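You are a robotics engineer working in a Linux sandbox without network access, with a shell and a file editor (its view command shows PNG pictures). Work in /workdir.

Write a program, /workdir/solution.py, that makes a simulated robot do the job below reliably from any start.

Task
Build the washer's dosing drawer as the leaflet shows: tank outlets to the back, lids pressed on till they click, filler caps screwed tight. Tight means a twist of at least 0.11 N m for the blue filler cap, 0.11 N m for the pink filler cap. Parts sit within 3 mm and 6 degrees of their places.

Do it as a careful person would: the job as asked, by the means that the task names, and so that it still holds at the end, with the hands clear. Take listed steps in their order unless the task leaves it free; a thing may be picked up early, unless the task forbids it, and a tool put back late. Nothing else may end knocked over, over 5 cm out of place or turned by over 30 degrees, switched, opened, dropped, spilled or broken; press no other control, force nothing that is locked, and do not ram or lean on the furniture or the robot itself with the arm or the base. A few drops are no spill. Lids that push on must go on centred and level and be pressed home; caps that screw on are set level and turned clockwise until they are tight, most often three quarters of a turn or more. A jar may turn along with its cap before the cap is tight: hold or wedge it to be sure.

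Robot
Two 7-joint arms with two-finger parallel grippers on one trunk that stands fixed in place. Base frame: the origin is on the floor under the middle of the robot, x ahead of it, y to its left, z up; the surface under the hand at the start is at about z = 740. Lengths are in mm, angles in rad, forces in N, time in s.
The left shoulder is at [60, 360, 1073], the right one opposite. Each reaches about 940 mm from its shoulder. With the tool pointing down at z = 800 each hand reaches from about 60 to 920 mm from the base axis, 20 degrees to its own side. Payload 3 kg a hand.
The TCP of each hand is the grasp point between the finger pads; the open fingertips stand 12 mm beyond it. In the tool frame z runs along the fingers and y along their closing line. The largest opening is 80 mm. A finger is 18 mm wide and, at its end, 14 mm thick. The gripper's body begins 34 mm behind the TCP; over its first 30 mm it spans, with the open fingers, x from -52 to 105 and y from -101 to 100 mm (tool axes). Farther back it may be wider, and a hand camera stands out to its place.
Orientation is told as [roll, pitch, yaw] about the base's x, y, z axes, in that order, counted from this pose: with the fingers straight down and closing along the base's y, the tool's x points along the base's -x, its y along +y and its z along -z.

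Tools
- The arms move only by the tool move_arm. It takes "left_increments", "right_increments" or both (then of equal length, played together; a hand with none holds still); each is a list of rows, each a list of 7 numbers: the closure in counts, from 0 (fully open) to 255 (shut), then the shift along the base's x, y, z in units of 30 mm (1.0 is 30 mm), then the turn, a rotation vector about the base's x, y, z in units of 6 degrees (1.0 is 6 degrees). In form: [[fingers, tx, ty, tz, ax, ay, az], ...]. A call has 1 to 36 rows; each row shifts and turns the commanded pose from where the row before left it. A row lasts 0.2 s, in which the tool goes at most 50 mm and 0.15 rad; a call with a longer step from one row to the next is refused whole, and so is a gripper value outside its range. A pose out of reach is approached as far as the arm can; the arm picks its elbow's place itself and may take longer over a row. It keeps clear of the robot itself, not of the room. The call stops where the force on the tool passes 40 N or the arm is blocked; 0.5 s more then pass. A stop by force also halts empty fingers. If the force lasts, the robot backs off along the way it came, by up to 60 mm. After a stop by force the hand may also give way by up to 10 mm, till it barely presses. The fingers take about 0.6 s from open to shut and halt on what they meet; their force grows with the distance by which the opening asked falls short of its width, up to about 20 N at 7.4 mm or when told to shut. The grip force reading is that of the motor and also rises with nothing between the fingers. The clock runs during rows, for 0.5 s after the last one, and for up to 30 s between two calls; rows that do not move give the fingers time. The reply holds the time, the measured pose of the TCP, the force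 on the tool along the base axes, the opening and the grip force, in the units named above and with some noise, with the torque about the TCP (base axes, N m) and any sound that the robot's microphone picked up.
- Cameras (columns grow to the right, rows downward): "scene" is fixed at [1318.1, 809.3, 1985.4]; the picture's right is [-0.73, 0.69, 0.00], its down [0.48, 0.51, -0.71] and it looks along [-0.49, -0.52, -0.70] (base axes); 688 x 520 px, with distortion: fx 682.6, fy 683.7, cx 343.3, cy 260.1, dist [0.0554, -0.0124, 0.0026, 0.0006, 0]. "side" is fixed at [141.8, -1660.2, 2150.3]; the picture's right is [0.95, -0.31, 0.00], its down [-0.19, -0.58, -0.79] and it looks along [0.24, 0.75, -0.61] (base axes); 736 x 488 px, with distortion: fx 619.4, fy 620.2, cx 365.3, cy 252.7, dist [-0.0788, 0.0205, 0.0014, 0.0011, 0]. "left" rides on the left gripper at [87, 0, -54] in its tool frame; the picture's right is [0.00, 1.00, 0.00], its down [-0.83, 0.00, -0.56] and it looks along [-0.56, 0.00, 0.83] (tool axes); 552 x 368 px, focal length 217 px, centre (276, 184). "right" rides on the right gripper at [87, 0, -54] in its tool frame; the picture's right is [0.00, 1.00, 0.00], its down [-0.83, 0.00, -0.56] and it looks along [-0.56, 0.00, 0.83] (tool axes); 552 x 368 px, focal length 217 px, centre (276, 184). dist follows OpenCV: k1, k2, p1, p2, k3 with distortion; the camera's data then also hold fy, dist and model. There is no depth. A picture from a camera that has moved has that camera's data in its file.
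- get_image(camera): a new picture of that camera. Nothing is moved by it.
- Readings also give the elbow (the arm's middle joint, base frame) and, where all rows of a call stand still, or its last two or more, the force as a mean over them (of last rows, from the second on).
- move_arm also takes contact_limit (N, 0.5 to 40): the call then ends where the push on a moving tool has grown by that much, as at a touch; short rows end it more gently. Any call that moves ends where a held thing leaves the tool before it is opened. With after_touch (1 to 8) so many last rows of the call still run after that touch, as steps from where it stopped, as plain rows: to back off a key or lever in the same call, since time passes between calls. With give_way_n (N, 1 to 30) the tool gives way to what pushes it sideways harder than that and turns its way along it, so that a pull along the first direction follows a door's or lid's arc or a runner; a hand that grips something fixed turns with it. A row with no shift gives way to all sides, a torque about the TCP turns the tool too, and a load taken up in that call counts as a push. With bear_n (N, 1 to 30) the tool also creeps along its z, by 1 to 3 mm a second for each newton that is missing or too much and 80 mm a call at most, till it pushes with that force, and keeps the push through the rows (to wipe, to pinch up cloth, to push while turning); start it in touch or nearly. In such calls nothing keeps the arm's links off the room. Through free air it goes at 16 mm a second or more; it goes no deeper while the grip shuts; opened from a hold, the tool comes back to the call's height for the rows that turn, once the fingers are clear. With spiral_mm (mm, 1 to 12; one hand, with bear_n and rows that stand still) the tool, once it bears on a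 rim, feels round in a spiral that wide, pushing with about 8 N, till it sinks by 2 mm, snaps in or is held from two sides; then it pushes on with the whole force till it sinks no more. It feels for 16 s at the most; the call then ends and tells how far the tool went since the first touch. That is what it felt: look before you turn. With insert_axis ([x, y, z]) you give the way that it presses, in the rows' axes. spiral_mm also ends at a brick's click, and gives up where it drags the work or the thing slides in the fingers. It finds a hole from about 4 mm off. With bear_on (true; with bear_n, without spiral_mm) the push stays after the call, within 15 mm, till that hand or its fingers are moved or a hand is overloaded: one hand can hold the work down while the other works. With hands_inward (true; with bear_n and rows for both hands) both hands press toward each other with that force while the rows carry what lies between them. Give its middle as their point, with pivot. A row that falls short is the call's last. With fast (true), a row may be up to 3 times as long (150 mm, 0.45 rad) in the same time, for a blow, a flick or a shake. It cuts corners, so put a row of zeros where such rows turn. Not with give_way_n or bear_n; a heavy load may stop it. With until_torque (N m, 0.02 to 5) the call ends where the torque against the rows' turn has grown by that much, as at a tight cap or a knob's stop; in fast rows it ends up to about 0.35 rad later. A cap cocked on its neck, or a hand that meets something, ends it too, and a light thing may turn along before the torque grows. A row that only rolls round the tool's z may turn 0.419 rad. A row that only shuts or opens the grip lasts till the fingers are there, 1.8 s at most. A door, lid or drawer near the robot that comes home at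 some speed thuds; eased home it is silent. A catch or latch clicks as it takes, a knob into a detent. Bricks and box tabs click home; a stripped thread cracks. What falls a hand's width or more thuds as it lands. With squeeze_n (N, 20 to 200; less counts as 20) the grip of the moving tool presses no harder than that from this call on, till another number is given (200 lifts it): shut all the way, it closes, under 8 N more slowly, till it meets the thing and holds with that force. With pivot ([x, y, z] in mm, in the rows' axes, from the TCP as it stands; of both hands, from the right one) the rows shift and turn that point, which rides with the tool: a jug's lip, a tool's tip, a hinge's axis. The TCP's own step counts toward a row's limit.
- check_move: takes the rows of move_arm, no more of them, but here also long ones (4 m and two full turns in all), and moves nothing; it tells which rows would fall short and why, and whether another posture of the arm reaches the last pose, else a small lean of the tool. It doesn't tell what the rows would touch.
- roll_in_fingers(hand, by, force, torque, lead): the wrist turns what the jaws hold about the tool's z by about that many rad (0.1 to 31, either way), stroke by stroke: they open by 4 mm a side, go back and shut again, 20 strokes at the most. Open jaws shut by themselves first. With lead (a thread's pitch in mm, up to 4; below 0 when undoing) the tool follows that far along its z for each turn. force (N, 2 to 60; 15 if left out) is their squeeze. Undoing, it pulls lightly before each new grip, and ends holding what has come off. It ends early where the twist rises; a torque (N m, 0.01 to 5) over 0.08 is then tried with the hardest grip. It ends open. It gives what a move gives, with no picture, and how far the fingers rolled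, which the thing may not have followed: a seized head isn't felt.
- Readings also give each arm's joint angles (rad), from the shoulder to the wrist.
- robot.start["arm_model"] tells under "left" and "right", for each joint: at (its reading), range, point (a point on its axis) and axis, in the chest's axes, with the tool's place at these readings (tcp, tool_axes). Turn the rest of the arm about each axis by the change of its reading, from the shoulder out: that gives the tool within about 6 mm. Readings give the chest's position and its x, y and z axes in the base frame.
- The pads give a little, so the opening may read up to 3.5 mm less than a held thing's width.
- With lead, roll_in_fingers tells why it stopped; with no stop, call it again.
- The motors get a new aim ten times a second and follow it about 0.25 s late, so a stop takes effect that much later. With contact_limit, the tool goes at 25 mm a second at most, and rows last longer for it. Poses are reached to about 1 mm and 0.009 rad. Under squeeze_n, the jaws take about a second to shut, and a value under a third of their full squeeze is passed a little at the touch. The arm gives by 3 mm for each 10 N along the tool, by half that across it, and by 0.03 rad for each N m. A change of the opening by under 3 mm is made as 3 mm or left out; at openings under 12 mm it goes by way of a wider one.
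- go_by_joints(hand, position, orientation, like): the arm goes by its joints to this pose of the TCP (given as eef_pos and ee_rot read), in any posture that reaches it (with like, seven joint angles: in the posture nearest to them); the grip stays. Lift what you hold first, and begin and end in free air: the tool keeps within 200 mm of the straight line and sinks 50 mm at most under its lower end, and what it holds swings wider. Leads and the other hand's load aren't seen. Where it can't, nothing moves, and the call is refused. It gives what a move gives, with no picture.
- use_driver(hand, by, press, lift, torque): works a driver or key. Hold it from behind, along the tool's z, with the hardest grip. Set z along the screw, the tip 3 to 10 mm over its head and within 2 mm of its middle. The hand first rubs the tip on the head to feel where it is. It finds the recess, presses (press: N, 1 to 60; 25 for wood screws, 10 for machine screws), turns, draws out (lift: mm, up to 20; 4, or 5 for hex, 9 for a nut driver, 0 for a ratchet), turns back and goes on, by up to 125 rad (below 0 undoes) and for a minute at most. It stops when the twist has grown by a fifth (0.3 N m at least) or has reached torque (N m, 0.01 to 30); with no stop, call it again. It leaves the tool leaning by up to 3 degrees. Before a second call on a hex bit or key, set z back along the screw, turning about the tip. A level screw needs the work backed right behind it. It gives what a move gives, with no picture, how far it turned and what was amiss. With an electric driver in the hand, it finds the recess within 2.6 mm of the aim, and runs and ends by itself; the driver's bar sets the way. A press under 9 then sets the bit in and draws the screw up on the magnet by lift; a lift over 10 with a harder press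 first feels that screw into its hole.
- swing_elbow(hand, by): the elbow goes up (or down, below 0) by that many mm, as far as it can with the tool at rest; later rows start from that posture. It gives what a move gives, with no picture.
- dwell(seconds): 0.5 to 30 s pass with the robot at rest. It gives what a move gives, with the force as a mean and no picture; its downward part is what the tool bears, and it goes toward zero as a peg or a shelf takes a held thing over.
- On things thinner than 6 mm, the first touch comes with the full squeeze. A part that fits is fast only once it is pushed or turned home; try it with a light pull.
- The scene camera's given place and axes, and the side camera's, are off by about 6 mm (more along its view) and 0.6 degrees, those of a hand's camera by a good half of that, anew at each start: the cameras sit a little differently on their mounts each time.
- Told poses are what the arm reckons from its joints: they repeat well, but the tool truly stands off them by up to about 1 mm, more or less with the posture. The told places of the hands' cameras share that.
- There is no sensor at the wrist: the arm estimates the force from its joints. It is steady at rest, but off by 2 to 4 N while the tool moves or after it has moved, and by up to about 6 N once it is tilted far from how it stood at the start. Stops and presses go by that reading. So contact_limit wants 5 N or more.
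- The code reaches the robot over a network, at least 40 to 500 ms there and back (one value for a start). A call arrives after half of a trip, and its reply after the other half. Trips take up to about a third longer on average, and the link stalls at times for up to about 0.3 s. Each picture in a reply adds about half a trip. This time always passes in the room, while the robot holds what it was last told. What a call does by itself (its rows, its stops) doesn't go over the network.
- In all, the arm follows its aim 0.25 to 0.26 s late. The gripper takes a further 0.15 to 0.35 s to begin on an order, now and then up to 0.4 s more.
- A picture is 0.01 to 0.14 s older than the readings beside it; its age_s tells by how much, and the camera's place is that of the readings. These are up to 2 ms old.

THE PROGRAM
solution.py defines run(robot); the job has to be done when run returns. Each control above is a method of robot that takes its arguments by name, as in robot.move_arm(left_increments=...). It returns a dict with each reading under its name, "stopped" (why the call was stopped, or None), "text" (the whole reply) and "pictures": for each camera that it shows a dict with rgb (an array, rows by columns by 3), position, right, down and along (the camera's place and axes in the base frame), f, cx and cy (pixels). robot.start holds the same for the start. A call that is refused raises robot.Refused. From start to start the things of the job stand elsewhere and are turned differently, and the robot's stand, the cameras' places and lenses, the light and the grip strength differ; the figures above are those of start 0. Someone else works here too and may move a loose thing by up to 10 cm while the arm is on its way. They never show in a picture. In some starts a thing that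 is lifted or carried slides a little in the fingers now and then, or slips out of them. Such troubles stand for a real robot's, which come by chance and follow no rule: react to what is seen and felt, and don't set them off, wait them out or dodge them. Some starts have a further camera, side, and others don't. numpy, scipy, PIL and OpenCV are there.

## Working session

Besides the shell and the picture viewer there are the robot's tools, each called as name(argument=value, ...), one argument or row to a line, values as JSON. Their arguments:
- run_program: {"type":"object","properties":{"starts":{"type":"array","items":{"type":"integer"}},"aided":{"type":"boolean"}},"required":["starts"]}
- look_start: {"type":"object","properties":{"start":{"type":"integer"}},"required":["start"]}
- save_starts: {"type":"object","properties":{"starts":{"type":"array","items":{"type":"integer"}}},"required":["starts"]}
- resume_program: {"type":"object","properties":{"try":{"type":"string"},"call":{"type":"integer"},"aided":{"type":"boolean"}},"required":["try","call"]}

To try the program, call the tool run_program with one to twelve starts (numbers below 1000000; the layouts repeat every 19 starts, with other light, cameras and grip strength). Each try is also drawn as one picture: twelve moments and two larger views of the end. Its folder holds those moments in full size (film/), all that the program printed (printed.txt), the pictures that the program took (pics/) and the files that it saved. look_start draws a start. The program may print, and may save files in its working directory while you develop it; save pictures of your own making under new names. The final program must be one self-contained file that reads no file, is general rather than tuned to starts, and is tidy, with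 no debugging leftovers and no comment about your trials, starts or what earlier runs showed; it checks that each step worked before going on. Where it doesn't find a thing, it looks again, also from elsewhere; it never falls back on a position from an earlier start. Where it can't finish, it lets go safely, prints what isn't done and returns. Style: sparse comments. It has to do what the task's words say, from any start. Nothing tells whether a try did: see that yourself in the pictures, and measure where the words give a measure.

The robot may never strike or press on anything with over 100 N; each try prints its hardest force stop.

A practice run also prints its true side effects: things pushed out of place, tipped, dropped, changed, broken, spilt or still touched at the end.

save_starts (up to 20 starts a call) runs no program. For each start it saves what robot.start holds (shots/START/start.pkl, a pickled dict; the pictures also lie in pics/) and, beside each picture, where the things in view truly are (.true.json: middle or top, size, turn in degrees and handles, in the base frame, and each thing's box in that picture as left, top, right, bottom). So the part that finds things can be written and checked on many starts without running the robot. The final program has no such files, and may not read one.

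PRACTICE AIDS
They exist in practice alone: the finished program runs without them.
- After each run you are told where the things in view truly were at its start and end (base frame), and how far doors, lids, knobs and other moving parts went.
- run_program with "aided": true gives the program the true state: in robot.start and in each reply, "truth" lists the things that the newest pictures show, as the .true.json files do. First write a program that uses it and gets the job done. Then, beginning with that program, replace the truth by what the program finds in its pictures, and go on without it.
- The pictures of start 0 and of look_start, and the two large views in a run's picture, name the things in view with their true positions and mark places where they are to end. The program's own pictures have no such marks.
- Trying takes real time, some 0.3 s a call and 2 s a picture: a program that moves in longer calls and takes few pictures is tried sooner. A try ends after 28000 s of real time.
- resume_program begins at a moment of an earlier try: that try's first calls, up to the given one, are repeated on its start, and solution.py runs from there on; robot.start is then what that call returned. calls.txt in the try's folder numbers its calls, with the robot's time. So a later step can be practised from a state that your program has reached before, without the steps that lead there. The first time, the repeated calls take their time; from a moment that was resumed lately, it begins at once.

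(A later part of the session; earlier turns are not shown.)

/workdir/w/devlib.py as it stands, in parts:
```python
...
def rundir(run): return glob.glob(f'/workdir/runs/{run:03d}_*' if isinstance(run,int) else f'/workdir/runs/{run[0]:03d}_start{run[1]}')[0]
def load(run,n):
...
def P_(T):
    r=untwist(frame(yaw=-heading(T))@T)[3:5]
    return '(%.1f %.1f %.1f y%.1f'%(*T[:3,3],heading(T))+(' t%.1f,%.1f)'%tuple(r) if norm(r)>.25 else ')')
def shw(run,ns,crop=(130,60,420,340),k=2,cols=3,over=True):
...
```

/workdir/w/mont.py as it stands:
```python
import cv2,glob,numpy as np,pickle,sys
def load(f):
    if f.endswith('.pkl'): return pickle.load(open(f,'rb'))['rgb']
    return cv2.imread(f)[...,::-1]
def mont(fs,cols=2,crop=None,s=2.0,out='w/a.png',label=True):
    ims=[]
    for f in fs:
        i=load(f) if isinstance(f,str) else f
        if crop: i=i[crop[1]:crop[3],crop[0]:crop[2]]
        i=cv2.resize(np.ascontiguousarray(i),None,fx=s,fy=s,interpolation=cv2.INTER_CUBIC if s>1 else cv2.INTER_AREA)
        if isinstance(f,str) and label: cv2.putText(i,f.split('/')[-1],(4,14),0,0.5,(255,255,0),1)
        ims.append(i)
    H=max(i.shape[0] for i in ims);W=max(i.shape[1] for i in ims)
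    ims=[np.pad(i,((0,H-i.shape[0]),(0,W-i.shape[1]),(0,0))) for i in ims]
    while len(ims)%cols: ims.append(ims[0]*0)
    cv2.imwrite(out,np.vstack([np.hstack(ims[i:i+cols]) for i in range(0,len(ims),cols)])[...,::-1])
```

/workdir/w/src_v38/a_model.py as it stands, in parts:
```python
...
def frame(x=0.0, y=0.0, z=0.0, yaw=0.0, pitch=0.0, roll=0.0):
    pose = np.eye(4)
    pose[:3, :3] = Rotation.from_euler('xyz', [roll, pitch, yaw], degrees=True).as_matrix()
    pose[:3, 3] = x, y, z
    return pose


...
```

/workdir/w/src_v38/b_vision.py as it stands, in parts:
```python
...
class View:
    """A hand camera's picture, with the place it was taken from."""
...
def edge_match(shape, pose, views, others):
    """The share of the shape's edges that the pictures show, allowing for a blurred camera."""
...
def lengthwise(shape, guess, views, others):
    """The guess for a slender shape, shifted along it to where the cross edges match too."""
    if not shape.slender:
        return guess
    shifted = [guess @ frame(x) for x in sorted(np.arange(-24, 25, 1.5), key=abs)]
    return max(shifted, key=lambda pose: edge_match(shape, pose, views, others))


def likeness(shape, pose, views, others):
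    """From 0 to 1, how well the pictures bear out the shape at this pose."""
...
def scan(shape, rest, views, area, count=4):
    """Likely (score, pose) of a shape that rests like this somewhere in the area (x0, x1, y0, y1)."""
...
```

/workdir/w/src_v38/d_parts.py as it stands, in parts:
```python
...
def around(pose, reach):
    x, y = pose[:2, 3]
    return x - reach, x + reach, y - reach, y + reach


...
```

```bash
cd /workdir; cat w/src/a_model.py
```

```text
"""Builds the washer's dosing drawer with two arms, guided by the hand cameras.

Lengths are in mm and angles in degrees. A pose is a 4 x 4 matrix. A part's frame has its origin
in the middle of its underside, x across and y to the back. A hand's frame has its origin at the
TCP, y along the closing line and z up the fingers.
"""
import contextlib
import functools
import itertools
from collections import Counter, namedtuple

import cv2
import numpy as np
from numpy.linalg import inv, norm
from scipy.spatial.transform import Rotation

TABLE = 740.0
TRAY = TABLE + 4


class Trouble(Exception):
    """A step went wrong and may be tried again."""


def frame(x=0.0, y=0.0, z=0.0, yaw=0.0, pitch=0.0, roll=0.0):
    pose = np.eye(4)
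    pose[:3, :3] = Rotation.from_euler('xyz', [roll, pitch, yaw], degrees=True).as_matrix()
    pose[:3, 3] = x, y, z
    return pose


def twist(step):
    pose = frame(*step[:3])
    pose[:3, :3] = Rotation.from_rotvec(step[3:], degrees=True).as_matrix()
    return pose


def untwist(pose):
    return np.r_[pose[:3, 3], Rotation.from_matrix(pose[:3, :3]).as_rotvec(degrees=True)]


def carry(pose, points):
    return points @ pose[:3, :3].T + pose[:3, 3]


def heading(pose):
    return np.degrees(np.arctan2(pose[1, 0] - pose[0, 1], pose[0, 0] + pose[1, 1]))


def tilt(pose):
    return np.degrees(np.arccos(np.clip(pose[2, 2], -1, 1)))


def raised(pose, by):
    return frame(z=by) @ pose


def at_height(pose, z):
    return raised(pose, z - pose[2, 3])


def about(point, motion):
    return frame(*point) @ motion @ frame(*-point)


def close(pose, other, distance, angle):
    step = untwist(inv(pose) @ other)
    return norm(step[:3]) < distance and norm(step[3:]) < angle


def wrap(angle, middle=0.0):
    return (angle - middle + 180) % 360 - 180 + middle


def ramp(value, low, high):
    return np.clip((value - low) / (high - low), 0, 1)


def spread(low, high, gap):
    count = max(1, round((high - low) / gap))
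    return low + (high - low) * (np.arange(count) + 0.5) / count


# ---------------------------------------------------------------- shapes

PALE, DARK, BLUE, PINK, YELLOW, TEAL, ANY = range(7)


class Shape:
    """Boxes (x0, x1, y0, y1, z0, z1, colour) and upright drums (x, y, r, bore, z0, z1, colour).

    turns: how often it looks the same in a turn, 0 if round; ribs: heights of rings on the first drum;
    slender: its edges along x would drown out the few that tell where it is along x.
    """

    def __init__(self, boxes=(), drums=(), turns=1, ribs=(), slender=False):
        self.boxes = np.array(boxes, float).reshape(-1, 7)
        self.drums = np.array(drums, float).reshape(-1, 7)
        self.spans = np.sort(self.boxes[:, :6].reshape(-1, 3, 2))
        self.turns, self.ribs, self.slender = turns, ribs, slender
        self.points = self.skin = None

    def sampled(self):
        if self.points is None:
            self.points, self.tangents = self._edges()
            self.skin, self.normals, self.colours = self._skin()
            self.radius = norm(self.skin[:, :2], axis=1).max()
            self.height = self.points[:, 2].max()
        return self

    def _edges(self):
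        points, tangents = [np.zeros((0, 3))], [np.zeros((0, 3))]
        for span, a in itertools.product(self.spans, range(3)):
            along, u, v = np.roll(np.eye(3), -a, axis=0)
            for i, j in itertools.product(span[(a + 1) % 3], span[(a + 2) % 3]):
                line = np.outer(spread(*span[a], 8 if self.slender and not a else 2.5), along) + i * u + j * v
                filled = sum(self.distance(line + 0.1 * (p * u + q * v)) <= 0
                             for p in (-1, 1) for q in (-1, 1))
                points.append(line[filled % 2 == 1])
                tangents.append(np.tile(along, (len(points[-1]), 1)))
        for x, y, r, bore, z0, z1, _ in self.drums:
            for size, z in itertools.product({r, bore} - {0}, (z0, z1)):
                a = spread(0, 2 * np.pi, 1.7 / size)
                points.append(np.c_[x + size * np.cos(a), y + size * np.sin(a), z + 0 * a])
                tangents.append(np.c_[-np.sin(a), np.cos(a), 0 * a])
        return np.vstack(points), np.vstack(tangents)

    def _skin(self):
        patches = []
        for span, colour in zip(self.spans, self.boxes[:, 6]):
            for a, side in itertools.product(range(3), (0, 1)):
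                axes = [[span[b, side]] if b == a else spread(*span[b], 6) for b in range(3)]
                grid = np.array(list(itertools.product(*axes)))
                patches.append((grid, np.eye(3)[a] * (2 * side - 1), colour))
        for x, y, r, bore, z0, z1, colour in self.drums:
            a = spread(0, 2 * np.pi, min(0.5, 4 / r))
            out = np.c_[np.cos(a), np.sin(a), 0 * a]
            patches += [((x, y, z) + r * out, out, colour) for z in spread(z0, z1, 5)]
            for size in spread(bore, r, 4):
                patches += [((x, y, z0) + size * out, (0, 0, -1), colour),
                            ((x, y, z1) + size * out, (0, 0, 1), colour)]
        rows = np.vstack([np.c_[p, np.broadcast_to(n, p.shape), np.full(len(p), c)] for p, n, c in patches])
        rows = rows[self.distance(rows[:, :3] + 0.1 * rows[:, 3:6]) > 0]
        return rows[:, :3], rows[:, 3:6], rows[:, 6].astype(int)

    def distance(self, points):
        """How far each point lies outside the shape; below zero inside."""
        gaps = [np.full(len(points), np.inf)]
        outs = [np.maximum(span[:, 0] - points, points - span[:, 1]) for span in self.spans]
        for x, y, r, bore, z0, z1, _ in self.drums:
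            out = norm(points[:, :2] - (x, y), axis=1)
            outs.append(np.c_[np.maximum(out - r, bore - out if bore else -r),
                              np.maximum(z0 - points[:, 2], points[:, 2] - z1)])
        gaps += [norm(out.clip(0), axis=1) + out.max(1).clip(None, 0) for out in outs]
        return np.min(gaps, axis=0)

    def middle(self, pose):
        return carry(pose, np.array([0, 0, self.sampled().height / 2]))

    def bottom(self, pose):
        return carry(pose, self.sampled().points)[:, 2].min()

    def top(self, pose):
        return carry(pose, self.sampled().points)[:, 2].max()

    def outline(self, eye):
        """Edge points and their tangents, with the flanks and ribs of the drums as seen from the eye."""
        points, tangents = [self.sampled().points], [self.tangents]
        for x, y, r, _, z0, z1, _ in self.drums:
            way = eye[:2] - (x, y)
            half = np.arccos(r / max(r, norm(way)))
            z = spread(z0, z1, 2)
            for a in np.arctan2(way[1], way[0]) + np.array([-half, half]):
                points.append(np.c_[x + r * np.cos(a) + 0 * z, y + r * np.sin(a) + 0 * z, z])
                tangents.append(np.tile([0, 0, 1.0], (len(z), 1)))
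        for z in self.ribs:
            if abs(eye[2] - z) < 0.6 * norm(eye[:2]):
                r, a = self.drums[0, 2], np.arctan2(eye[1], eye[0]) + spread(-0.4, 0.4, 0.115)
                points.append(np.c_[r * np.cos(a), r * np.sin(a), z + 0 * a])
                tangents.append(np.c_[-np.sin(a), np.cos(a), 0 * a])
        return np.vstack(points), np.vstack(tangents)

    def hides(self, points, eye, grow=-0.15):
        ray = eye - points
        ray[np.abs(ray) < 1e-9] = 1e-9
        hit = np.zeros(len(points), bool)
        for span in self.spans:
            a, b = (span[:, 0] - grow - points) / ray, (span[:, 1] + grow - points) / ray
            hit |= np.minimum(a, b).max(1).clip(0) < np.maximum(a, b).min(1).clip(None, 1)
        for x, y, r, bore, z0, z1, _ in self.drums:
            a, b = (z0 - grow - points[:, 2]) / ray[:, 2], (z1 + grow - points[:, 2]) / ray[:, 2]
            first, last = np.minimum(a, b).clip(0), np.maximum(a, b).clip(None, 1)
            start, way = points[:, :2] - (x, y), ray[:, :2]
            nearest = np.clip(-(start * way).sum(1) / (way * way).sum(1), first, last)
            out = [norm(start + way * t[:, None], axis=1) for t in (nearest, first, last)]
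            hit |= (first < last) & (out[0] < r + grow) & (np.maximum(out[1], out[2]) > bore - grow - (bore == 0))
        return hit


def pair(*boxes):
    return [b for box in boxes for b in (box, (-box[0], -box[1], *box[2:]))]


def joined(members):
    boxes = [b + np.r_[np.repeat(at, 2), 0] for shape, at in members for b in shape.boxes]
    drums = [d + (at[0], at[1], 0, 0, at[2], at[2], 0) for shape, at in members for d in shape.drums]
    return Shape(boxes, drums)


def gap_between(shape, pose, other, other_pose):
    reach = [np.hypot(s.sampled().radius, s.height) for s in (shape, other)]
    if norm(pose[:3, 3] - other_pose[:3, 3]) > sum(reach) + 20:
        return 20.0
    there = inv(other_pose) @ pose
    return min(other.distance(carry(there, shape.points)).min(), shape.distance(carry(inv(there), other.points)).min())


def tank_shape(colour):
    return Shape([(-27, 27, -65, 65, 0, 4, colour), (-24.4, 24.4, -65, -62.4, 4, 60, colour),
                  (-24.4, 24.4, 62.4, 65, 4, 60, colour), *pair((24.4, 27, -65, 65, 4, 60, colour)),
                  (-5.5, 5.5, 65, 80, 6, 16, ANY)],
                 [(0, -32, 3, 0, 4, 50.8, ANY), (0, 36, 12, 8.4, 4, 22.8, ANY)])


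def lid_shape(colour):
    return Shape([(-27, 27, -65, 65, 3.6, 13.6, colour), (-24, 24, 51, 62, 0, 3.6, ANY), (-24, 24, -62, -51, 0, 3.6, ANY)],
                 [(0, 0, 11.8, 9, 13.6, 22.4, ANY), (0, 0, 9, 0, 3.5, 5, ANY)], turns=2)


def cap_shape(colour):
    return Shape(drums=[(0, 0, 16, 12.4, 0, 12.6, colour), (0, 0, 14.8, 0, 10, 13.8, colour)], turns=0)


@functools.lru_cache(64)
def finger_shape(opening):
    y = opening / 2
    return Shape([(-x, x, s * y, s * (y + thick), z0, z1, ANY) for s in (-1, 1)
                  for x, thick, z0, z1 in ((9, 14, -12, 6), (10, 19, 6, 14), (11, 26, 14, 34))])


TUB = Shape([(-92, 92, -69, 69, 0, 5, PALE), (-88.6, 88.6, -69, -65.6, 5, 36, PALE),
             (-53, 53, 65.6, 69, 5, 36, PALE),
             *pair((88.6, 92, -69, 69, 5, 36, PALE), (30, 33.2, -65.6, 65.6, 5, 36, PALE),
                   (69, 88.6, 65.6, 69, 5, 36, PALE), (24, 30, -26.4, -22.5, 5, 34, PALE),
                   (24, 30, -15.5, -11.5, 5, 34, PALE), (45, 48.4, -77, -69, 0, 34, PALE),
                   (63.4, 67, -77, -69, 0, 34, PALE), (45, 67, -80.6, -77, 0, 34, PALE)),
             (-83, -38.7, -57.7, 57.7, 5, 5.4, BLUE), (38.7, 83, -57.7, 57.7, 5, 5.4, PINK)],
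            [(0, 42, 8, 4, 5, 21, PALE)])
FLAP = Shape([(-29.5, 29.5, -3, 3, 0, 48, TEAL)], turns=2)
FLOAT = Shape(drums=[(0, 0, 13, 3.7, 1.6, 14.3, YELLOW), (0, 0, 11.4, 5.4, 0, 15.9, YELLOW)], turns=0)
TUBE = Shape(drums=[(0, 0, 8, 0, 1.6, 46.4, DARK), (0, 0, 6.4, 0, 0, 48, DARK)], turns=0, ribs=range(6, 43, 3))
FRONT = Shape([(-97.7, 97.7, -7, 7, 0, 68, PALE), (-45, 45, -17.7, -7, 0, 12.6, PALE),
               *pair((49.2, 63.2, 7, 18.2, 35, 40, PALE), (49.2, 63.2, 12, 18.2, 11, 35, PALE))], slender=True)
RIM = Shape([*pair((124.5, 129.5, -134.5, 134.5, 0, 11.5, ANY)), (-124.5, 124.5, 129.5, 134.5, 0, 11.5, ANY),
             (-124.5, 124.5, -134.5, -129.5, 0, 11.5, ANY)], turns=2)
HOLDER = Shape(pair((13, 23, 3.5, 8, 0, 12, ANY), (13, 23, -8, -3.5, 0, 12, ANY)))
PALM = Shape([(-105, 52, -101, 101, 34, 110, ANY)])
```

```bash
cd /workdir; cat w/src/b_vision.py; cat w/devlib.py w/sm.sh; head -40 runs/038_start32/log.txt
```

```text
# ---------------------------------------------------------------- seeing

ON_TABLE = np.array([1, 1, 0.02, 0.02, 0.02, 1])
HUES = {BLUE: (148, 0.10, 0.22), PINK: (32, 0.02, 0.10), YELLOW: (-54, 0.15, 0.35), TEAL: (177, 0.12, 0.3)}


def sample(picture, pixels, how=cv2.INTER_LINEAR):
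    return cv2.remap(picture, pixels.astype(np.float32), None, how)


class View:
    """A hand camera's picture, with the place it was taken from."""

    def __init__(self, picture, hand):
        axes = np.column_stack([picture['right'], picture['down'], picture['along']])
        self.told = frame(*picture['position'])
        self.told[:3, :3] = Rotation.from_matrix(axes).as_matrix()
        self.hand, self.tool = hand, hand.pose
        self.fingers = finger_shape(round(hand.opening, 1))
        self.focus, self.centre = picture['f'], np.array([picture['cx'], picture['cy']]) - 0.5
        self.rgb = np.asarray(picture['rgb'])
        self.limit = np.array([self.rgb.shape[1] - 4, self.rgb.shape[0] * 0.92])
        levels = self.rgb.astype(np.float32)
        self.slopes = [cv2.Sobel(levels, -1, 1, 0) / 8, cv2.Sobel(levels, -1, 0, 1) / 8]
        self.faint = 1.2 + 0.02 * cv2.blur(levels.mean(2), (7, 7)) + 1.5 * np.median(norm(self.slopes[0], axis=2))
        self.colours = self._colours(levels)
        self.free = np.ones(self.rgb.shape[:2], np.float32)
        for span in self.fingers.spans:
            corners = np.array(list(itertools.product(*(span + (-1.5, 1.5)))))
            hull = cv2.convexHull(self.pixels(carry(inv(self.pose) @ self.tool, corners)).astype(np.int32))
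            cv2.fillConvexPoly(self.free, hull, 0)
        self.free[int(self.limit[1]):] = 0
        self.layers = {}

    @property
    def pose(self):
        return self.told @ self.hand.mount

    @staticmethod
    def _colours(sharp):
        """How well each pixel goes with each colour, once the colour cast is taken out."""
        levels = cv2.GaussianBlur(sharp, (0, 0), 0.8)
        red, green, blue = np.log(levels + 12).transpose(2, 0, 1)
        chroma = (red - (green + blue) / 2) + 0.866j * (blue - green)
        plain = chroma[(levels.min(2) > 70) & (levels.min(2) < 235) & (np.abs(chroma) < 0.22)]
        cast = np.median(plain.real) + 1j * np.median(plain.imag)
        for reach in (0.1, 0.06, 0.04):
            cast = np.append(plain[np.abs(plain - cast) < reach], cast).mean()
        chroma = chroma - cast
        burnt = ramp(levels.max(2), 243, 252) * ramp(levels.min(2), 185, 215)
        strength, bright = np.abs(chroma), levels.mean(2)
        maps = {PALE: ramp(strength, 0.16, 0.08), ANY: np.ones_like(bright)}
        around = cv2.medianBlur(bright.astype(np.uint8), 71) + 8.0
        ripple = cv2.morphologyEx(cv2.blur(np.abs(sharp.mean(2) - bright), (3, 3)), cv2.MORPH_OPEN, np.ones((6, 6)))
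        ribbed = ramp(ripple / (bright + 40), 0.02, 0.05)
        maps[DARK] = np.maximum(ramp(bright / around, 0.95, 0.65), ribbed) * ramp(strength, 0.25, 0.15)
        for colour, (hue, low, high) in HUES.items():
            off = np.abs(wrap(np.angle(chroma, deg=True) - hue))
            match = ramp(strength, low, high) * (ramp(off, 60, 30) if colour == PINK else ramp(off, 26, 13))
            maps[colour] = np.maximum(match, burnt * (0.55 if colour == PINK else 0.3))
        return [maps[colour].astype(np.float32) for colour in range(ANY + 1)]

    def pixels(self, points):
        return points[..., :2] / points[..., 2:].clip(1) * self.focus + self.centre

    def visible(self, points, shape, pose, others):
        """Indices of those points of the shape that show in the picture."""
        uv = self.pixels(carry(inv(self.pose) @ pose, points))
        shown = np.flatnonzero(((uv > 3) & (uv < self.limit)).all(1))
        blocks = [(shape, pose, -0.15), (self.fingers, self.tool, 1.2)] + [(*other, 0.8) for other in others]
        for block, at, grow in blocks:
            eye = (inv(at) @ self.pose)[:3, 3]
            shown = shown[~block.hides(carry(inv(at) @ pose, points[shown]), eye, grow)]
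        return shown

    def edges(self, shape, pose, others=()):
        """The edge points that show, their pixels and the edges' normals in the picture."""
        seen = inv(self.pose) @ pose
        points, tangents = shape.outline(inv(seen)[:3, 3])
        shown = self.visible(points, shape, pose, others)
        points, tangents = points[shown], tangents[shown]
        uv = self.pixels(carry(seen, points))
        way = self.pixels(carry(seen, points + 0.1 * tangents)) - uv
        length = norm(way, axis=1)
        keep = length * carry(seen, points)[:, 2] > 0.03 * self.focus
        return points[keep], uv[keep], way[keep, ::-1] * (-1, 1) / length[keep, None]

    def profiles(self, uv, normals, offsets):
        """Steepness of the picture across each edge point, at the given offsets in pixels."""
        at = uv[:, None] + offsets[:, None] * normals[:, None]
        across, down = (sample(slope, at, cv2.INTER_CUBIC) for slope in self.slopes)
        nx, ny = normals.T[:, :, None, None]
        return (norm(across * nx + down * ny, axis=2) - 0.6 * norm(down * nx - across * ny, axis=2)).clip(0)

    def colour_match(self, shape, pose, others):
        """For each colour of the shape, how well its visible skin goes with it."""
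        seen = inv(self.pose) @ pose
        facing = ((inv(seen)[:3, 3] - shape.sampled().skin) * shape.normals).sum(1) > 25
        shown = np.flatnonzero(facing & (shape.colours != ANY))
        shown = shown[self.visible(shape.skin[shown], shape, pose, others)]
        u, v = self.pixels(carry(seen, shape.skin[shown])).round().astype(int).T
        colours = shape.colours[shown]
        return {c: self.colours[c][v, u][colours == c] for c in set(colours)}

    def discount(self, things):
        """Makes the edges that these things account for count less."""
        known = np.zeros_like(self.faint)
        for thing in things:
            for u, v in self.edges(*thing, [other for other in things if other is not thing])[1].round():
                cv2.circle(known, (int(u), int(v)), 2, 1, -1)
        steepness = cv2.dilate(np.hypot(*(norm(slope, axis=2) for slope in self.slopes)), np.ones((3, 3)))
        self.faint = np.maximum(self.faint, 1.3 * known * steepness)

    def plan(self, xs, ys, z):
        """Pixels of a level grid at height z."""
        grid = np.dstack([*np.meshgrid(xs, ys), np.full((len(ys), len(xs)), z)])
        return self.pixels(carry(inv(self.pose), grid))

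    def layer(self, xs, ys, z, kind):
        """A colour's map, or below zero that of the edges, on a level grid; and where it is valid."""
        key = (xs[0], ys[0], len(xs), len(ys), round(z, 1), kind)
        if key not in self.layers:
            uv = self.plan(xs, ys, z)
            free = sample(self.free, uv)
            self.layers[key] = free * (sample(self.colours[kind], uv) if kind >= 0 else self.grain(xs, ys, z)), free
        return self.layers[key]

    def grain(self, xs, ys, z):
        """Edges on a level grid as complex numbers, whose angle is twice that of the edge's normal."""
        cell = round(xs[1] - xs[0])
        uv = self.plan(*(np.arange(len(a) * cell) + a[0] - (cell - 1) / 2 for a in (xs, ys)), z)
        plan = sample(self.rgb, uv).astype(np.float32)
        across, along = cv2.Sobel(plan, -1, 1, 0) / 8, cv2.Sobel(plan, -1, 0, 1) / 8
        xx, yy, xy = ((a * b) @ np.ones(3, np.float32) for a, b in ((across, across), (along, along), (across, along)))
        field = np.dstack([xx - yy, 2 * xy]) / (xx + yy + 2 * sample(self.faint, uv) ** 2 + 1)[..., None]
        field = cv2.resize(cv2.blur(field, (2 * cell - 3, 2 * cell - 3)), None, fx=1 / cell, fy=1 / cell,
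                           interpolation=cv2.INTER_AREA)
        return field[..., 0] + 1j * field[..., 1]


class Edges:
    """A shape's edges in one view, with what the picture shows across each of them."""

    def __init__(self, view, shape, pose, others, reach):
        self.view = view
        points, uv, normals = view.edges(shape, pose, others)
        self.count = len(points)
        if not self.count:
            return
        seen = inv(view.pose) @ pose
        at = carry(seen, points)
        pull = view.focus / at[:, 2:] * np.c_[normals, -(normals * at[:, :2]).sum(1) / at[:, 2]]
        own = pull @ seen[:3, :3]
        self.by_part = np.c_[own, np.radians(np.cross(points, own))]
        self.by_camera = -np.c_[pull, np.radians(np.cross(at, pull))]
        offsets = np.arange(-reach - 0.5, reach + 0.6, 0.5)
        steep = view.profiles(uv, normals, offsets)
        before, here, after = steep[:, :-2], steep[:, 1:-1], steep[:, 2:]
        self.reach = reach
        self.offsets = offsets[1:-1] + 0.25 * (after - before) / np.maximum(2 * here - before - after, 1e-6)
        faint = sample(view.faint, uv[:, None])
        self.peaks = np.where((here >= before) & (here > after), here ** 2 / (here ** 2 + faint ** 2), 0)

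    def support(self, steps, blur):
        """For each step of the part, how much of its edges would lie on edges of the picture."""
        spread_out = self.peaks.copy()
        for shift in range(1, int(4 * blur) + 1):
            faded = self.peaks * np.exp(-0.125 * (shift / blur) ** 2)
            spread_out[:, shift:] = np.maximum(spread_out[:, shift:], faded[:, :-shift])
            spread_out[:, :-shift] = np.maximum(spread_out[:, :-shift], faded[:, shift:])
        columns = (2 * (steps @ self.by_part.T + self.reach)).round().astype(int)
        return spread_out[np.arange(self.count), columns.clip(0, spread_out.shape[1] - 1)].sum(1)

    def matches(self, expected, blur):
        """The offset of the nearest picture edge for each point, and how far to trust it."""
        trust = self.peaks / (1 + ((self.offsets - expected[:, None]) / blur) ** 2) ** 2
        best = np.arange(self.count), trust.argmax(1)
        return self.offsets[best], trust[best]


def edges_in(views, shape, pose, others, reach):
    found = [Edges(view, shape, pose, others, reach) for view in views]
    return [edges for edges in found if edges.count >= 8]


def slack_along(axes, slack):
    """Shifts and turns along the axes of a frame, restated for a part with these axes in it."""
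    return np.sqrt(np.reshape(slack, (2, 3)) ** 2 @ axes[:3, :3] ** 2).ravel()


def fit(shape, guess, views, slack, others=()):
    """The pose near the guess at which the shape's edges meet those of the pictures.

    slack holds the likely error of the guess along and about the shape's own axes.
    """
    pose, slack = guess, np.array(slack, float)
    if not shape.turns:
        slack[5] = 0.01
    dice = np.random.default_rng(0)
    sets = edges_in(views, shape, pose, others, 16)
    if not sets:
        return guess
    total = sum(edges.count for edges in sets)
    best = np.zeros((1, 6))
    for width, blur in ((1.0, 1.5), (0.35, 1.0), (0.12, 0.7)):
        steps = np.vstack([best, best[dice.integers(len(best), size=1200)]
                           + width * slack * dice.standard_normal((1200, 6))])
        score = sum(edges.support(steps, blur) for edges in sets) / total
        best = steps[np.argsort(0.002 * ((steps / slack) ** 2).sum(1) - score)[:12]]
    pose = pose @ twist(best[0])
    for blur in (1.5, 0.9):
        sets, step = edges_in(views, shape, pose, others, 4), np.zeros(6)
        for _ in range(5):
            weight = np.diag(2 / slack ** 2)
            pull = -weight @ untwist(inv(guess) @ pose)
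            for edges in sets:
                offsets, trust = edges.matches(edges.by_part @ step, blur)
                weight = weight + edges.by_part.T * trust @ edges.by_part
                pull = pull + edges.by_part.T @ (trust * offsets)
            step = np.linalg.solve(weight, pull)
        pose = pose @ twist(step)
    return pose


def edge_match(shape, pose, views, others):
    """The share of the shape's edges that the pictures show, allowing for a blurred camera."""
    sets = edges_in(views, shape, pose, others, 3)
    total = sum(edges.count for edges in sets)
    if total < 0.1 * len(shape.sampled().points) + 10:
        return 0.0
    return sum(edges.support(np.zeros((1, 6)), 0.6)[0] / edges.view.hand.clarity for edges in sets) / total


def lengthwise(shape, guess, views, others):
    """The guess for a slender shape, shifted along it to where the cross edges match too."""
    if not shape.slender:
        return guess
    shifted = [guess @ frame(x) for x in sorted(np.arange(-24, 25, 1.5), key=abs)]
    return max(shifted, key=lambda pose: edge_match(shape, pose, views, others))


def likeness(shape, pose, views, others):
    """From 0 to 1, how well the pictures bear out the shape at this pose."""
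    lines = edge_match(shape, pose, views, others)
    shown = [view.colour_match(shape, pose, others) for view in views]
    hues = [np.concatenate([s[c] for s in shown if c in s]) for c in set().union(*shown)]
    if sum(map(len, hues)) < 6:
        return 0.0
    return lines * np.average([ramp(hue.mean(), -0.2, 0.7) for hue in hues], weights=[len(hue) ** 0.5 for hue in hues])


def stencil(shape, rest):
    """What shows of a resting shape from above: rows of x, y, height, map, weight and edge angle."""
    eye = carry(inv(rest), np.array([[0, 0, 1e5]]))[0]
    points, tangents = shape.outline(eye)
    tangents = tangents @ rest[:3, :3].T
    keep = np.abs(tangents[:, 2]) < 0.3
    for aside in ((-1, -1, 0), (1, 1, 0), (1, -1, 0), (-1, 1, 0)):
        keep &= ~shape.hides(points, eye + 2e4 * np.array(aside) @ rest[:3, :3], -0.4)
    lines = carry(rest, points[keep])
    rows = [np.c_[lines, np.full((len(lines), 2), (-1, 1 / len(lines))),
                  np.arctan2(tangents[keep, 1], tangents[keep, 0])]]
    keep = (shape.normals @ rest[2, :3] > 0.6) & (shape.colours != ANY) & ~shape.hides(shape.skin, eye)
    colours = set(shape.colours[keep])
    for colour in colours:
        patch = carry(rest, shape.skin[keep & (shape.colours == colour)])
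        rows.append(np.c_[patch, np.full((len(patch), 3), (colour, 0.4 / len(patch) / len(colours), 0))])
    for i, block in enumerate(rows):
        rows[i] = block[np.random.default_rng(0).permutation(len(block))[:40 if i else 130]]
        rows[i][:, 4] *= len(block) / len(rows[i])
    rows = np.vstack(rows)
    rows[:, 2] = 4 * np.round((rows[:, 2] - rows[:, 2].max()) / 4) + rows[:, 2].max()
    return rows


def scan(shape, rest, views, area, count=4):
    """Likely (score, pose) of a shape that rests like this somewhere in the area (x0, x1, y0, y1)."""
    rows = stencil(shape.sampled(), rest)
    size = norm(rows[:, :2], axis=1).max()
    cell = 2 if size < 50 else 3
    rim = int(np.hypot(shape.radius, shape.height) / cell) + 2
    xs, ys = (np.arange(low - rim * cell, high + rim * cell, cell) for low, high in (area[:2], area[2:]))
    maps = {}
    for z, kind in {(z, int(kind)) for z, kind in rows[:, 2:4]}:
        total, cover = (sum(layers) for layers in zip(*(view.layer(xs, ys, z, kind) for view in views)))
        maps[z, kind] = total / np.maximum(cover, min(len(views), 1.6))
    high, wide = len(ys) - 2 * rim, len(xs) - 2 * rim
    best, yaws = np.full((high, wide), -1, np.float32), np.zeros((high, wide))
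    turns = shape.turns if abs(rest[2, 2]) > 0.999 else 1
    for yaw in np.arange(0, 360 / turns, min(8, 90 * cell / size)) if turns else [0]:
        score = np.zeros((high, wide), np.float32)
        cells = (rows[:, :2] @ frame(yaw=yaw)[:2, :2].T / cell).round().astype(int) + rim
        for (i, j), (_, _, z, kind, weight, angle) in zip(cells, rows):
            layer = maps[z, kind][j:j + high, i:i + wide]
            if kind < 0:
                layer = (layer * np.complex64(-np.exp(-2j * (angle + np.radians(yaw))))).real
            score += np.float32(weight) * layer
        yaws[score > best] = yaw
        best = np.maximum(best, score)
    poses = []
    for _ in range(count):
        j, i = np.unravel_index(best.argmax(), best.shape)
        poses.append((best[j, i], frame(xs[i + rim], ys[j + rim], 0, yaws[j, i]) @ rest))
        cv2.circle(best, (int(i), int(j)), 6, -1, -1)
    return poses


def calibrate(hand, views, shape, pose, slack):
    """Finds how the camera really sits on the hand, from a thing seen from several sides."""
    loose = [slack, slack, slack, 0.1 * slack, 0.1 * slack, 0.4 * slack]
    weight = np.diag([0.05] * 3 + [5] * 3 + [0.01, 0.01, 2500, 25, 25, 0.01])
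    pull = -weight[:, :6] @ untwist(hand.mount)
    for view in views:
        seen = fit(shape, pose, [view], loose)
        if likeness(shape, seen, [view], []) < 0.45:
            continue
        edges = Edges(view, shape, seen, [], 3)
        offsets, trust = edges.matches(np.zeros(edges.count), 0.9)
        rows = np.c_[edges.by_camera, edges.by_part]
        weight += rows.T * trust @ rows
        pull += rows.T @ (trust * (offsets - edges.by_part @ untwist(inv(seen) @ pose)))
    steps = np.linalg.solve(weight, pull)
    hand.mount = hand.mount @ twist(steps[:6])
    for view in views:
        view.layers.clear()
    return pose @ twist(steps[6:])
import sys,glob,json,pickle,time,numpy as np,cv2
sys.path.insert(0,'/workdir/w')
from mont import mont
np.set_printoptions(suppress=True,precision=2,linewidth=200)
def source(): return '\n\n'.join(open(f).read() for f in sorted(glob.glob('/workdir/w/src/[a-z]_*.py')))
for f in sorted(glob.glob('/workdir/w/src/[a-z]_*.py')): exec(compile(open(f).read(),f,'exec'))
SH={'drawer tub':(TUB,5.8),'blue tank':(tank_shape(BLUE),-7.5),'pink tank':(tank_shape(PINK),-7.5),'blue tank lid':(lid_shape(BLUE),0),'pink tank lid':(lid_shape(PINK),0),
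 'blue filler cap':(cap_shape(BLUE),0),'pink filler cap':(cap_shape(PINK),0),'level float':(FLOAT,0),'filter tube':(TUBE,0),'gel flap':(FLAP,0),'drawer front':(FRONT,-.3)}
def truepose(t):
    return frame(*t['centre'][:2],t['foot_top_z'][0],t['yaw'])@frame(0,SH[t['name']][1])
def truths(k):
    th={}
    for f in glob.glob(f'/workdir/shots/{k}/pics/*.true.json'):
        for t in json.load(open(f))['things']:
            if t['name'] in SH: th[t['name'],tuple(t['centre'])]=t
    return [(t['name'],SH[t['name']][0],truepose(t)) for t in th.values()]
def draw(v,items,k=2,col=(0,255,0)):
    im=cv2.resize(v.rgb,None,fx=k,fy=k,interpolation=cv2.INTER_CUBIC)
    for sh,T in items:
        P,uv,n=v.edges(sh,T,[o for o in items if o[1] is not T])
        for u in (uv+.5)*k-.5: im[int(round(u[1])),int(round(u[0]))]=col; im[int(round(u[1])),int(round(u[0]))+1]=col
    return im
class FakeRobot:
    start=pickle.load(open('/workdir/shots/0/start.pkl','rb'))
    class Refused(Exception): pass
def rundir(run): return glob.glob(f'/workdir/runs/{run:03d}_*' if isinstance(run,int) else f'/workdir/runs/{run[0]:03d}_start{run[1]}')[0]
def load(run,n):
    d=pickle.load(open(rundir(run)+f'/v{n:03d}.pkl','rb'))
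    J=Job(FakeRobot); h=J.hands[d['side']=='right']; h.pose=h.goal=d['pose']; h.opening=d['opening']; h.mount=d['mount']; h.clarity=d.get('clarity',1.0); h.hold=d['hold']
    J.trays=d.get('trays',{}); h.seen_hold=d.get('seen')
    if d.get('holder') is not None: J.fixtures[HOLDER]=d['holder']
    for p,(name,st) in zip(J.parts,d['parts'].items()):
        p.pose,p.seated=st[:2]
        if name==d['load']: h.load=p
    J.d=d
    return J,h,View(d['pic'],h)
def P_(T):
    r=untwist(frame(yaw=-heading(T))@T)[3:5]
    return '(%.1f %.1f %.1f y%.1f'%(*T[:3,3],heading(T))+(' t%.1f,%.1f)'%tuple(r) if norm(r)>.25 else ')')
def shw(run,ns,crop=(130,60,420,340),k=2,cols=3,over=True):
    ims=[]
    for n in ns:
        if isinstance(n,tuple): run,n=n
        J,h,v=load(run,n); im=draw(v,J.things() if over else [],k)
        if crop: im=im[crop[1]*k:crop[3]*k,crop[0]*k:crop[2]*k].copy()
        cv2.putText(im,str(n),(4,16),0,.6,(255,255,0),2); ims.append(im)
    mont(ims,cols,None,1,'/workdir/w/a.png')
#!/bin/bash
for d in /workdir/runs/$(printf %03d $1)_*; do echo "== $(basename $d)"; grep -h "!!\|SLIDE\|MOVED\|False\|STOPPED\|CRASH\|FOUND\|thud\|crack" $d/log.txt | cut -c1-${2:-130} | head -${3:-12}; done
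   4    pic 1 l (618.3 280.3 1001.9 y0.1 t-0.1,0.2)
   4   find blue tank True (596.1 252.2 744.0 y-88.5) 0.99/0.75 [1]
   6    pic 2 l (612.8 293.1 963.6 y70.0)
   8    pic 3 l (613.3 309.4 963.9 y-70.2)
   8   cal left [1.27, 3.57, 2.73, -0.0, 0.02, -0.47]
  10    pic 4 l (591.7 230.0 909.6 y-110.2 t0.3,0.1)
  12    pic 5 l (624.7 244.0 909.6 y-19.7 t-0.2,-0.1)
  14    pic 6 l (608.9 274.9 909.1 y70.0)
  14   cal left [1.15, 3.36, 2.9, -0.04, -0.06, 0.01]
  14   find drawer front False None 0.25/0.00 [1, 2, 3, 4, 5, 6]
  14   find blue tank True (600.7 253.0 744.0 y-88.5) 0.75/0.60 [1, 2, 3, 4, 5, 6]
  14   find blue lid True (598.2 339.5 744.0 y-88.3) 0.70/0.42 [1, 2, 3, 4, 5, 6]
  14   find blue filler cap True (663.7 418.0 744.0 y-0.0) 0.70/0.26 [1, 2, 3, 4, 5, 6]
  14   find float of the blue tank True (600.2 416.2 744.0 y-0.0) 0.61/0.10 [1, 2, 3, 4, 5, 6]
  14   find filter tube of the blue tank True (543.1 418.0 744.0 y-0.0) 0.63/0.18 [1, 2, 3, 4, 5, 6]
  14   tray (637.1 331.3 740.0 y91.6)
  16    pic 7 l (621.9 53.3 964.0 y-0.1 t0.4,-0.2)
  16   survey ok [] t=42
  20    pic 8 r (617.7 -278.9 1001.0 y0.0 t-0.2,0.2)
  20   find pink tank True (586.4 -191.5 744.0 y-90.1) 0.80/0.65 [8]
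  22    pic 9 r (603.2 -233.0 963.0 y-70.4 t-0.2,-0.3)
  24    pic 10 r (603.4 -249.4 963.6 y70.3)
  24   cal right [-0.95, -0.94, -5.04, -0.12, -0.08, 0.36]
  26    pic 11 r (576.3 -169.2 909.1 y110.0)
  28    pic 12 r (607.3 -184.0 909.1 y19.9 t0.4,0.0)
  30    pic 13 r (592.6 -214.9 908.4 y-70.3 t-0.2,-0.2)
  30   cal right [-1.48, -0.45, -4.53, -0.0, 0.12, 0.05]
  30   find pink tank True (583.9 -192.0 744.0 y-89.9) 0.79/0.65 [8, 9, 10, 11, 12, 13]
  30   find pink lid True (616.1 -293.5 744.0 y85.2) 0.73/0.39 [8, 9, 10, 11, 12, 13]
  30   find gel flap True (710.1 -210.0 744.0 y-89.9) 0.81/0.37 [8, 9, 10, 11, 12, 13]
  30   find pink filler cap True (651.6 -354.9 744.0 y-0.0) 0.64/0.35 [8, 9, 10, 11, 12, 13]
  30   find float of the pink tank True (588.1 -354.9 744.0 y0.0) 0.67/0.13 [8, 9, 10, 11, 12, 13]
  30   find filter tube of the pink tank True (530.6 -358.7 744.0 y0.0) 0.69/0.30 [8, 9, 10, 11, 12, 13]
  30   tray (625.3 -270.6 740.0 y90.2)
  32    pic 14 r (605.4 7.7 963.6 y0.3)
  32   survey ok [] t=81
  32   find tub True (616.1 9.1 740.0 y-142.1) 0.59/0.41 [7, 14]
  32   grip tub l (647.2 20.7 774.0 y-52.1) hold (-31.6 10.0 34.0 y90.0) 17
  36    pic 15 l (647.0 20.0 824.4 y-52.1)
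  36   find tub True (615.6 9.8 740.0 y-142.1) 0.61/0.37 [15]
```

```bash
cd /workdir/w; export OMP_NUM_THREADS=1; cat > /tmp/t1.py <<'E'
exec(open('/workdir/w/devlib.py').read())
shw((38,32),[1,2,3,4,5,6],crop=None,k=1,cols=3,over=False)
E
python3 /tmp/t1.py
```

```text
(no output)
```

View /workdir/w/a.png

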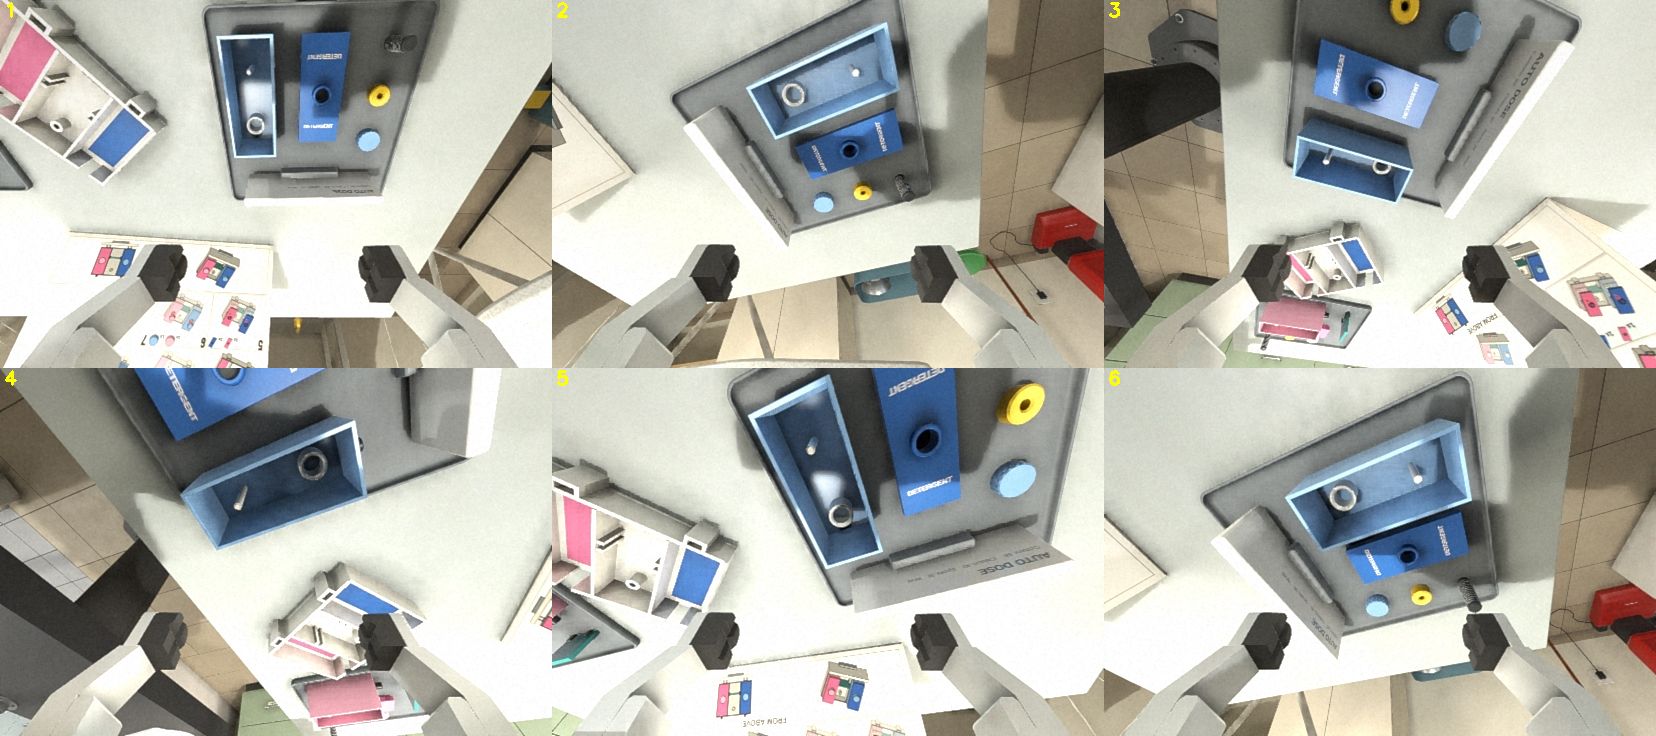

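```bash
cd /workdir/w; export OMP_NUM_THREADS=1; grep -n "front" /workdir/runs/038_start32/log.txt | cut -c1-170; cat > /tmp/t1.py <<'E'
exec(open('/workdir/w/devlib.py').read())
J,h,v=load((38,32),7)
views=[]
for n in range(1,7):
    d=pickle.load(open(rundir((38,32))+f'/v{n:03d}.pkl','rb')); h.pose=d['pose']; h.opening=d['opening']; views.append(View(d['pic'],h))
half=(400,1040,-60,640)
others=[(J.tanks[0].shape,J.tanks[0].pose)]
print(h.clarity)
for cnt in (3,8):
  for s,p in scan(FRONT,frame(z=TRAY),views,half,cnt): print('%.3f'%s,P_(p))
T=frame(730,335,744,-88)
T=fit(FRONT,lengthwise(FRONT,T,views,others),views,2.5*ON_TABLE,others); print(P_(T),likeness(FRONT,T,views,others),edge_match(FRONT,T,views,others),[round(likeness(FRONT,T,[v],others),2) for v in views])
tr=J.trays[1]
for s,p in scan(FRONT,frame(z=TRAY),views,around(tr,130),6): print('tray %.3f'%s,P_(p))
E
python3 /tmp/t1.py
```

```text
10:  14   find drawer front False None 0.25/0.00 [1, 2, 3, 4, 5, 6]
312: 388   sits drawer front False [61.  88.4 74.3  0.2  0.   0. ] 0.64
313: 388   trace drawer front 0.49 (730.9 334.1 745.3 y-88.6 t0.7,0.2) [90, 91, 92] 84s
317: 394   trace drawer front 0.64 (730.0 334.4 744.0 y-88.6) [93, 94, 95] 4s
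318: 394  FOUND drawer front (730.0 334.4 744.0 y-88.6) 0.64
319: 394   grip drawer front l (730.0 334.4 808.0 y-88.6) hold (0.0 0.0 64.0 y0.0) 28
321: 397   find drawer front True (730.0 333.8 744.0 y-88.5) 0.56/0.41 [96]
325: 402   pick ok ['drawer front'] t=936
328: 404   sight drawer front seat (487.8 31.4 740.0 y-89.8)
330: 407   place ok ['drawer front'] t=949
333: 411   sits drawer front False
336: 413   sits drawer front True [ 0.1 -2.2  1.2  0.1 -0.3 -0.1] 0.70
337: 413  mount ok ['drawer front'] t=961
345: 415   sits drawer front True [-0.8 -1.2  1.4  0.9 -0.  -0.2] 0.69
0.9819960737454353
0.645 (718.0 333.0 744.0 y91.0)
0.608 (718.0 354.0 744.0 y-89.7)
0.604 (688.0 345.0 744.0 y88.3)
0.645 (718.0 333.0 744.0 y91.0)
0.608 (718.0 354.0 744.0 y-89.7)
0.604 (688.0 345.0 744.0 y88.3)
0.604 (733.0 303.0 744.0 y-86.9)
0.603 (700.0 327.0 744.0 y88.3)
0.595 (730.0 375.0 744.0 y-86.9)
0.594 (691.0 306.0 744.0 y93.8)
0.581 (526.0 321.0 744.0 y-84.1)
(731.7 334.8 744.0 y-88.4) 0.5139592893895981 0.5139592893895981 [np.float64(0.51), np.float64(0.56), np.float64(0.53), np.float64(0.48), np.float64(0.46), np.float64(0.51)]
tray 0.662 (717.1 333.3 744.0 y91.0)
tray 0.620 (717.1 354.3 744.0 y91.0)
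tray 0.618 (732.1 318.3 744.0 y91.0)
tray 0.605 (699.1 327.3 744.0 y88.3)
tray 0.596 (732.1 285.3 744.0 y-89.7)
tray 0.595 (729.1 390.3 744.0 y-86.9)
```

```bash
cd /workdir/w; diff src_v38/e_job.py src/e_job.py; diff src_v38/c_hand.py src/c_hand.py; grep -h "roll" ../runs/038_start3[0-2]/log.txt | cut -c1-200 | head; cat explib.py | head -50
```

```text
4c4,6
< THREAD, PITCH = 3 * np.pi, 3
---
> PITCH = 3
> EASY_THREAD = 8.3  # rad that a cap runs on before it begins to seal
> TIGHT = 0.11  # N m
423a426
>         beyond = 0 if drop or part in self.lids else 6  # a lid that is pushed while held latches short of home
444c447
<                 hand.feel(raised(end, 0 if drop else -6), force, 3)
---
>                 hand.feel(raised(end, -beyond), force, 3)
454c457
<         hand.jaws(30)
---
>         hand.jaws(38)
475a479,491
>     @staticmethod
>     def tighten(hand, start):
>         """One slow stroke with a grip that slips before the lid would work loose; tells whether the cap is tight."""
>         hand.jaws(44)
>         hand.go(start)
>         idle = hand.twist(6, 2)
>         hand.jaws(0, squeeze_n=23)
>         hand.move(hand.goal @ frame(z=-0.5, yaw=-64))
>         torque = hand.twist(6, 6) - idle
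>         held = hand.opening > 28
>         hand.jaws(44, squeeze_n=200)
>         return held and torque > TIGHT
> 
485,492c501,503
<         for torque in (0.2, 0.2, 0.17):
<             rolled = hand.roll(by=max(3, THREAD + 2 - cap.turned), force=20, torque=torque, lead=PITCH)
<             cap.turned += rolled
<             tight = 'torque' in (hand.stopped or '') and (cap.turned > THREAD - 0.6 or rolled < 1)
<             if tight:
<                 break
<         cocked = tight and cap.turned < 4
<         if cocked:
---
>         if cap.turned < EASY_THREAD - 0.5:
>             cap.turned += hand.roll(by=EASY_THREAD - cap.turned, force=20, torque=0.2, lead=PITCH)
>         if hand.stopped and cap.turned < 4:
494a506,507
>         else:
>             cap.fast = any(self.tighten(hand, raised(target, -PITCH)) for _ in range(4))
500d512
<         cap.fast = tight and not cocked
538a551,552
>         if part in self.caps and 'pop' in hand.heard:
>             part.parent.fast = part.parent.done = False
38a39
>         self.torque = reply[self.side + '_wrist_torque'][2]
109,112c110
<     def wait(self, rows):
<         self.play([np.zeros(6)] * rows)
< 
<     def jaws(self, opening):
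---
>     def jaws(self, opening, **options):
114c112,120
<         self.wait(1)
---
>         self.play([np.zeros(6)], **options)
> 
>     def twist(self, steps, angle):
>         """Turns clockwise step by step; gives the mean torque, since single readings are rough."""
>         torques = []
>         for _ in range(steps):
>             self.play([np.array([0, 0, 0, 0, 0, -angle / 2])] * 2)
>             torques.append(self.torque)
>         return np.mean(torques)
 240    roll 9.303 (629.6 -13.6 831.8 y179.9 t-0.5,0.0) the twist at the wrist rose to the torque asked for
 272    roll 9.285 (627.5 -135.4 830.7 y-19.5 t0.5,0.1) the twist at the wrist rose to the torque asked for
 249    roll 9.407 (583.1 49.7 832.6 y-173.5 t-0.3,0.5) the twist at the wrist rose to the torque asked for
 281    roll 9.268 (581.5 -72.0 828.6 y-7.0) it has come off its thread and is still held
 282    roll 0.209 (581.3 -72.5 829.5 y-21.1 t-0.2,-0.4) the twist at the wrist rose to the torque asked for
 342    roll 9.582 (574.8 92.6 831.4 y-163.1) the twist at the wrist rose to the torque asked for
 374    roll 9.407 (576.5 -29.1 831.8 y-12.4 t0.4,-0.0) the twist at the wrist rose to the torque asked for
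import numpy as np, cv2, pickle
from scipy.spatial.transform import Rotation as Rot
R0=np.diag([-1.,1,-1])
np.set_printoptions(suppress=True,precision=2,linewidth=200)
def RPY(*a): return Rot.from_euler('xyz',a,degrees=True)
class Bot:
    def __init__(s,robot):
        s.r=robot; s.last=robot.start; s.grip={'left':0,'right':0}; s.n=0
        s.cmd={h:s.pose(h) for h in s.grip}
    def pose(s,h):
        return np.array(s.last[h+'_eef_pos']),Rot.from_euler('xyz',s.last[h+'_ee_rot'])
    def rows(s,h,p,R,step=45,ang=0.14):
        a,B=s.cmd[h]
        d=np.array(p,float)-a; w=(R*B.inv()).as_rotvec()
        n=int(max(1,np.ceil(np.linalg.norm(d)/step),np.ceil(np.linalg.norm(w)/ang)))
        return [[s.grip[h],*(d/n/30),*(np.degrees(w)/n/6)] for _ in range(n)]
    def move(s,h,rows,**k):
        for i in range(0,len(rows),36):
            rr=np.array(rows[i:i+36],float)
            s.last=s.r.move_arm(**{h+'_increments':rr.tolist()},**k)
            if s.last['stopped']:
                s.cmd[h]=s.pose(h); break
            p,R=s.cmd[h]
            for r in rr: p=p+r[1:4]*30; R=Rot.from_rotvec(np.radians(r[4:]*6))*R
            s.cmd[h]=p,R
        return s.last
    def extra(s):
        return [l for l in s.last['text'].split('\n') if not l.startswith(('t:','left','right','chest'))]
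    def show(s,h,tag=''):
        r=s.last; p,R=s.pose(h)
        print(tag,h[0],p,'err',p-s.cmd[h][0],np.degrees((R*s.cmd[h][1].inv()).as_rotvec()),'F',r[h+'_contact_force'],'T',r[h+'_wrist_torque'],'o',r[h+'_opening'],r[h+'_gripper_force'],'t',r['t'],[e[:170] for e in s.extra()] or '')
    def go(s,h,p,rpy=None,step=45,quiet=False,**k):
        R=s.cmd[h][1] if rpy is None else rpy if isinstance(rpy,Rot) else RPY(*rpy)
        r=s.move(h,s.rows(h,p,R,step),**k)
        if not quiet: s.show(h,'go')
        return r
    def by(s,h,d,**k): return s.go(h,s.cmd[h][0]+np.array(d,float),**k)
    def jaw(s,h,mm,n=1,**k):
        s.grip[h]=float(np.clip(255*(1-mm/80),0,255))
        s.move(h,[[s.grip[h],0,0,0,0,0,0]]*n,**k); s.show(h,'jaw %s'%mm)
    def pic(s,c,name=None):
        r=s.r.get_image(camera=c); p=r['pictures'][c]
        s.n+=1
        p=dict(p); p['reading']={k:v for k,v in s.last.items() if k not in('pictures',)}; p['cam']=c; p['truth']=r.get('truth')
        pickle.dump(p,open(f'{name or "p%03d"%s.n}.pkl','wb'))
        return p
    def off(s,h,p):
        P,R=s.pose(h); M=R.as_matrix()@R0
        print('   cam in tool',M.T@(p['position']-P),(M.T@p['along'])*100,(M.T@p['right'])*100)
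def look(b,h,target,dist,rpy,name):
```

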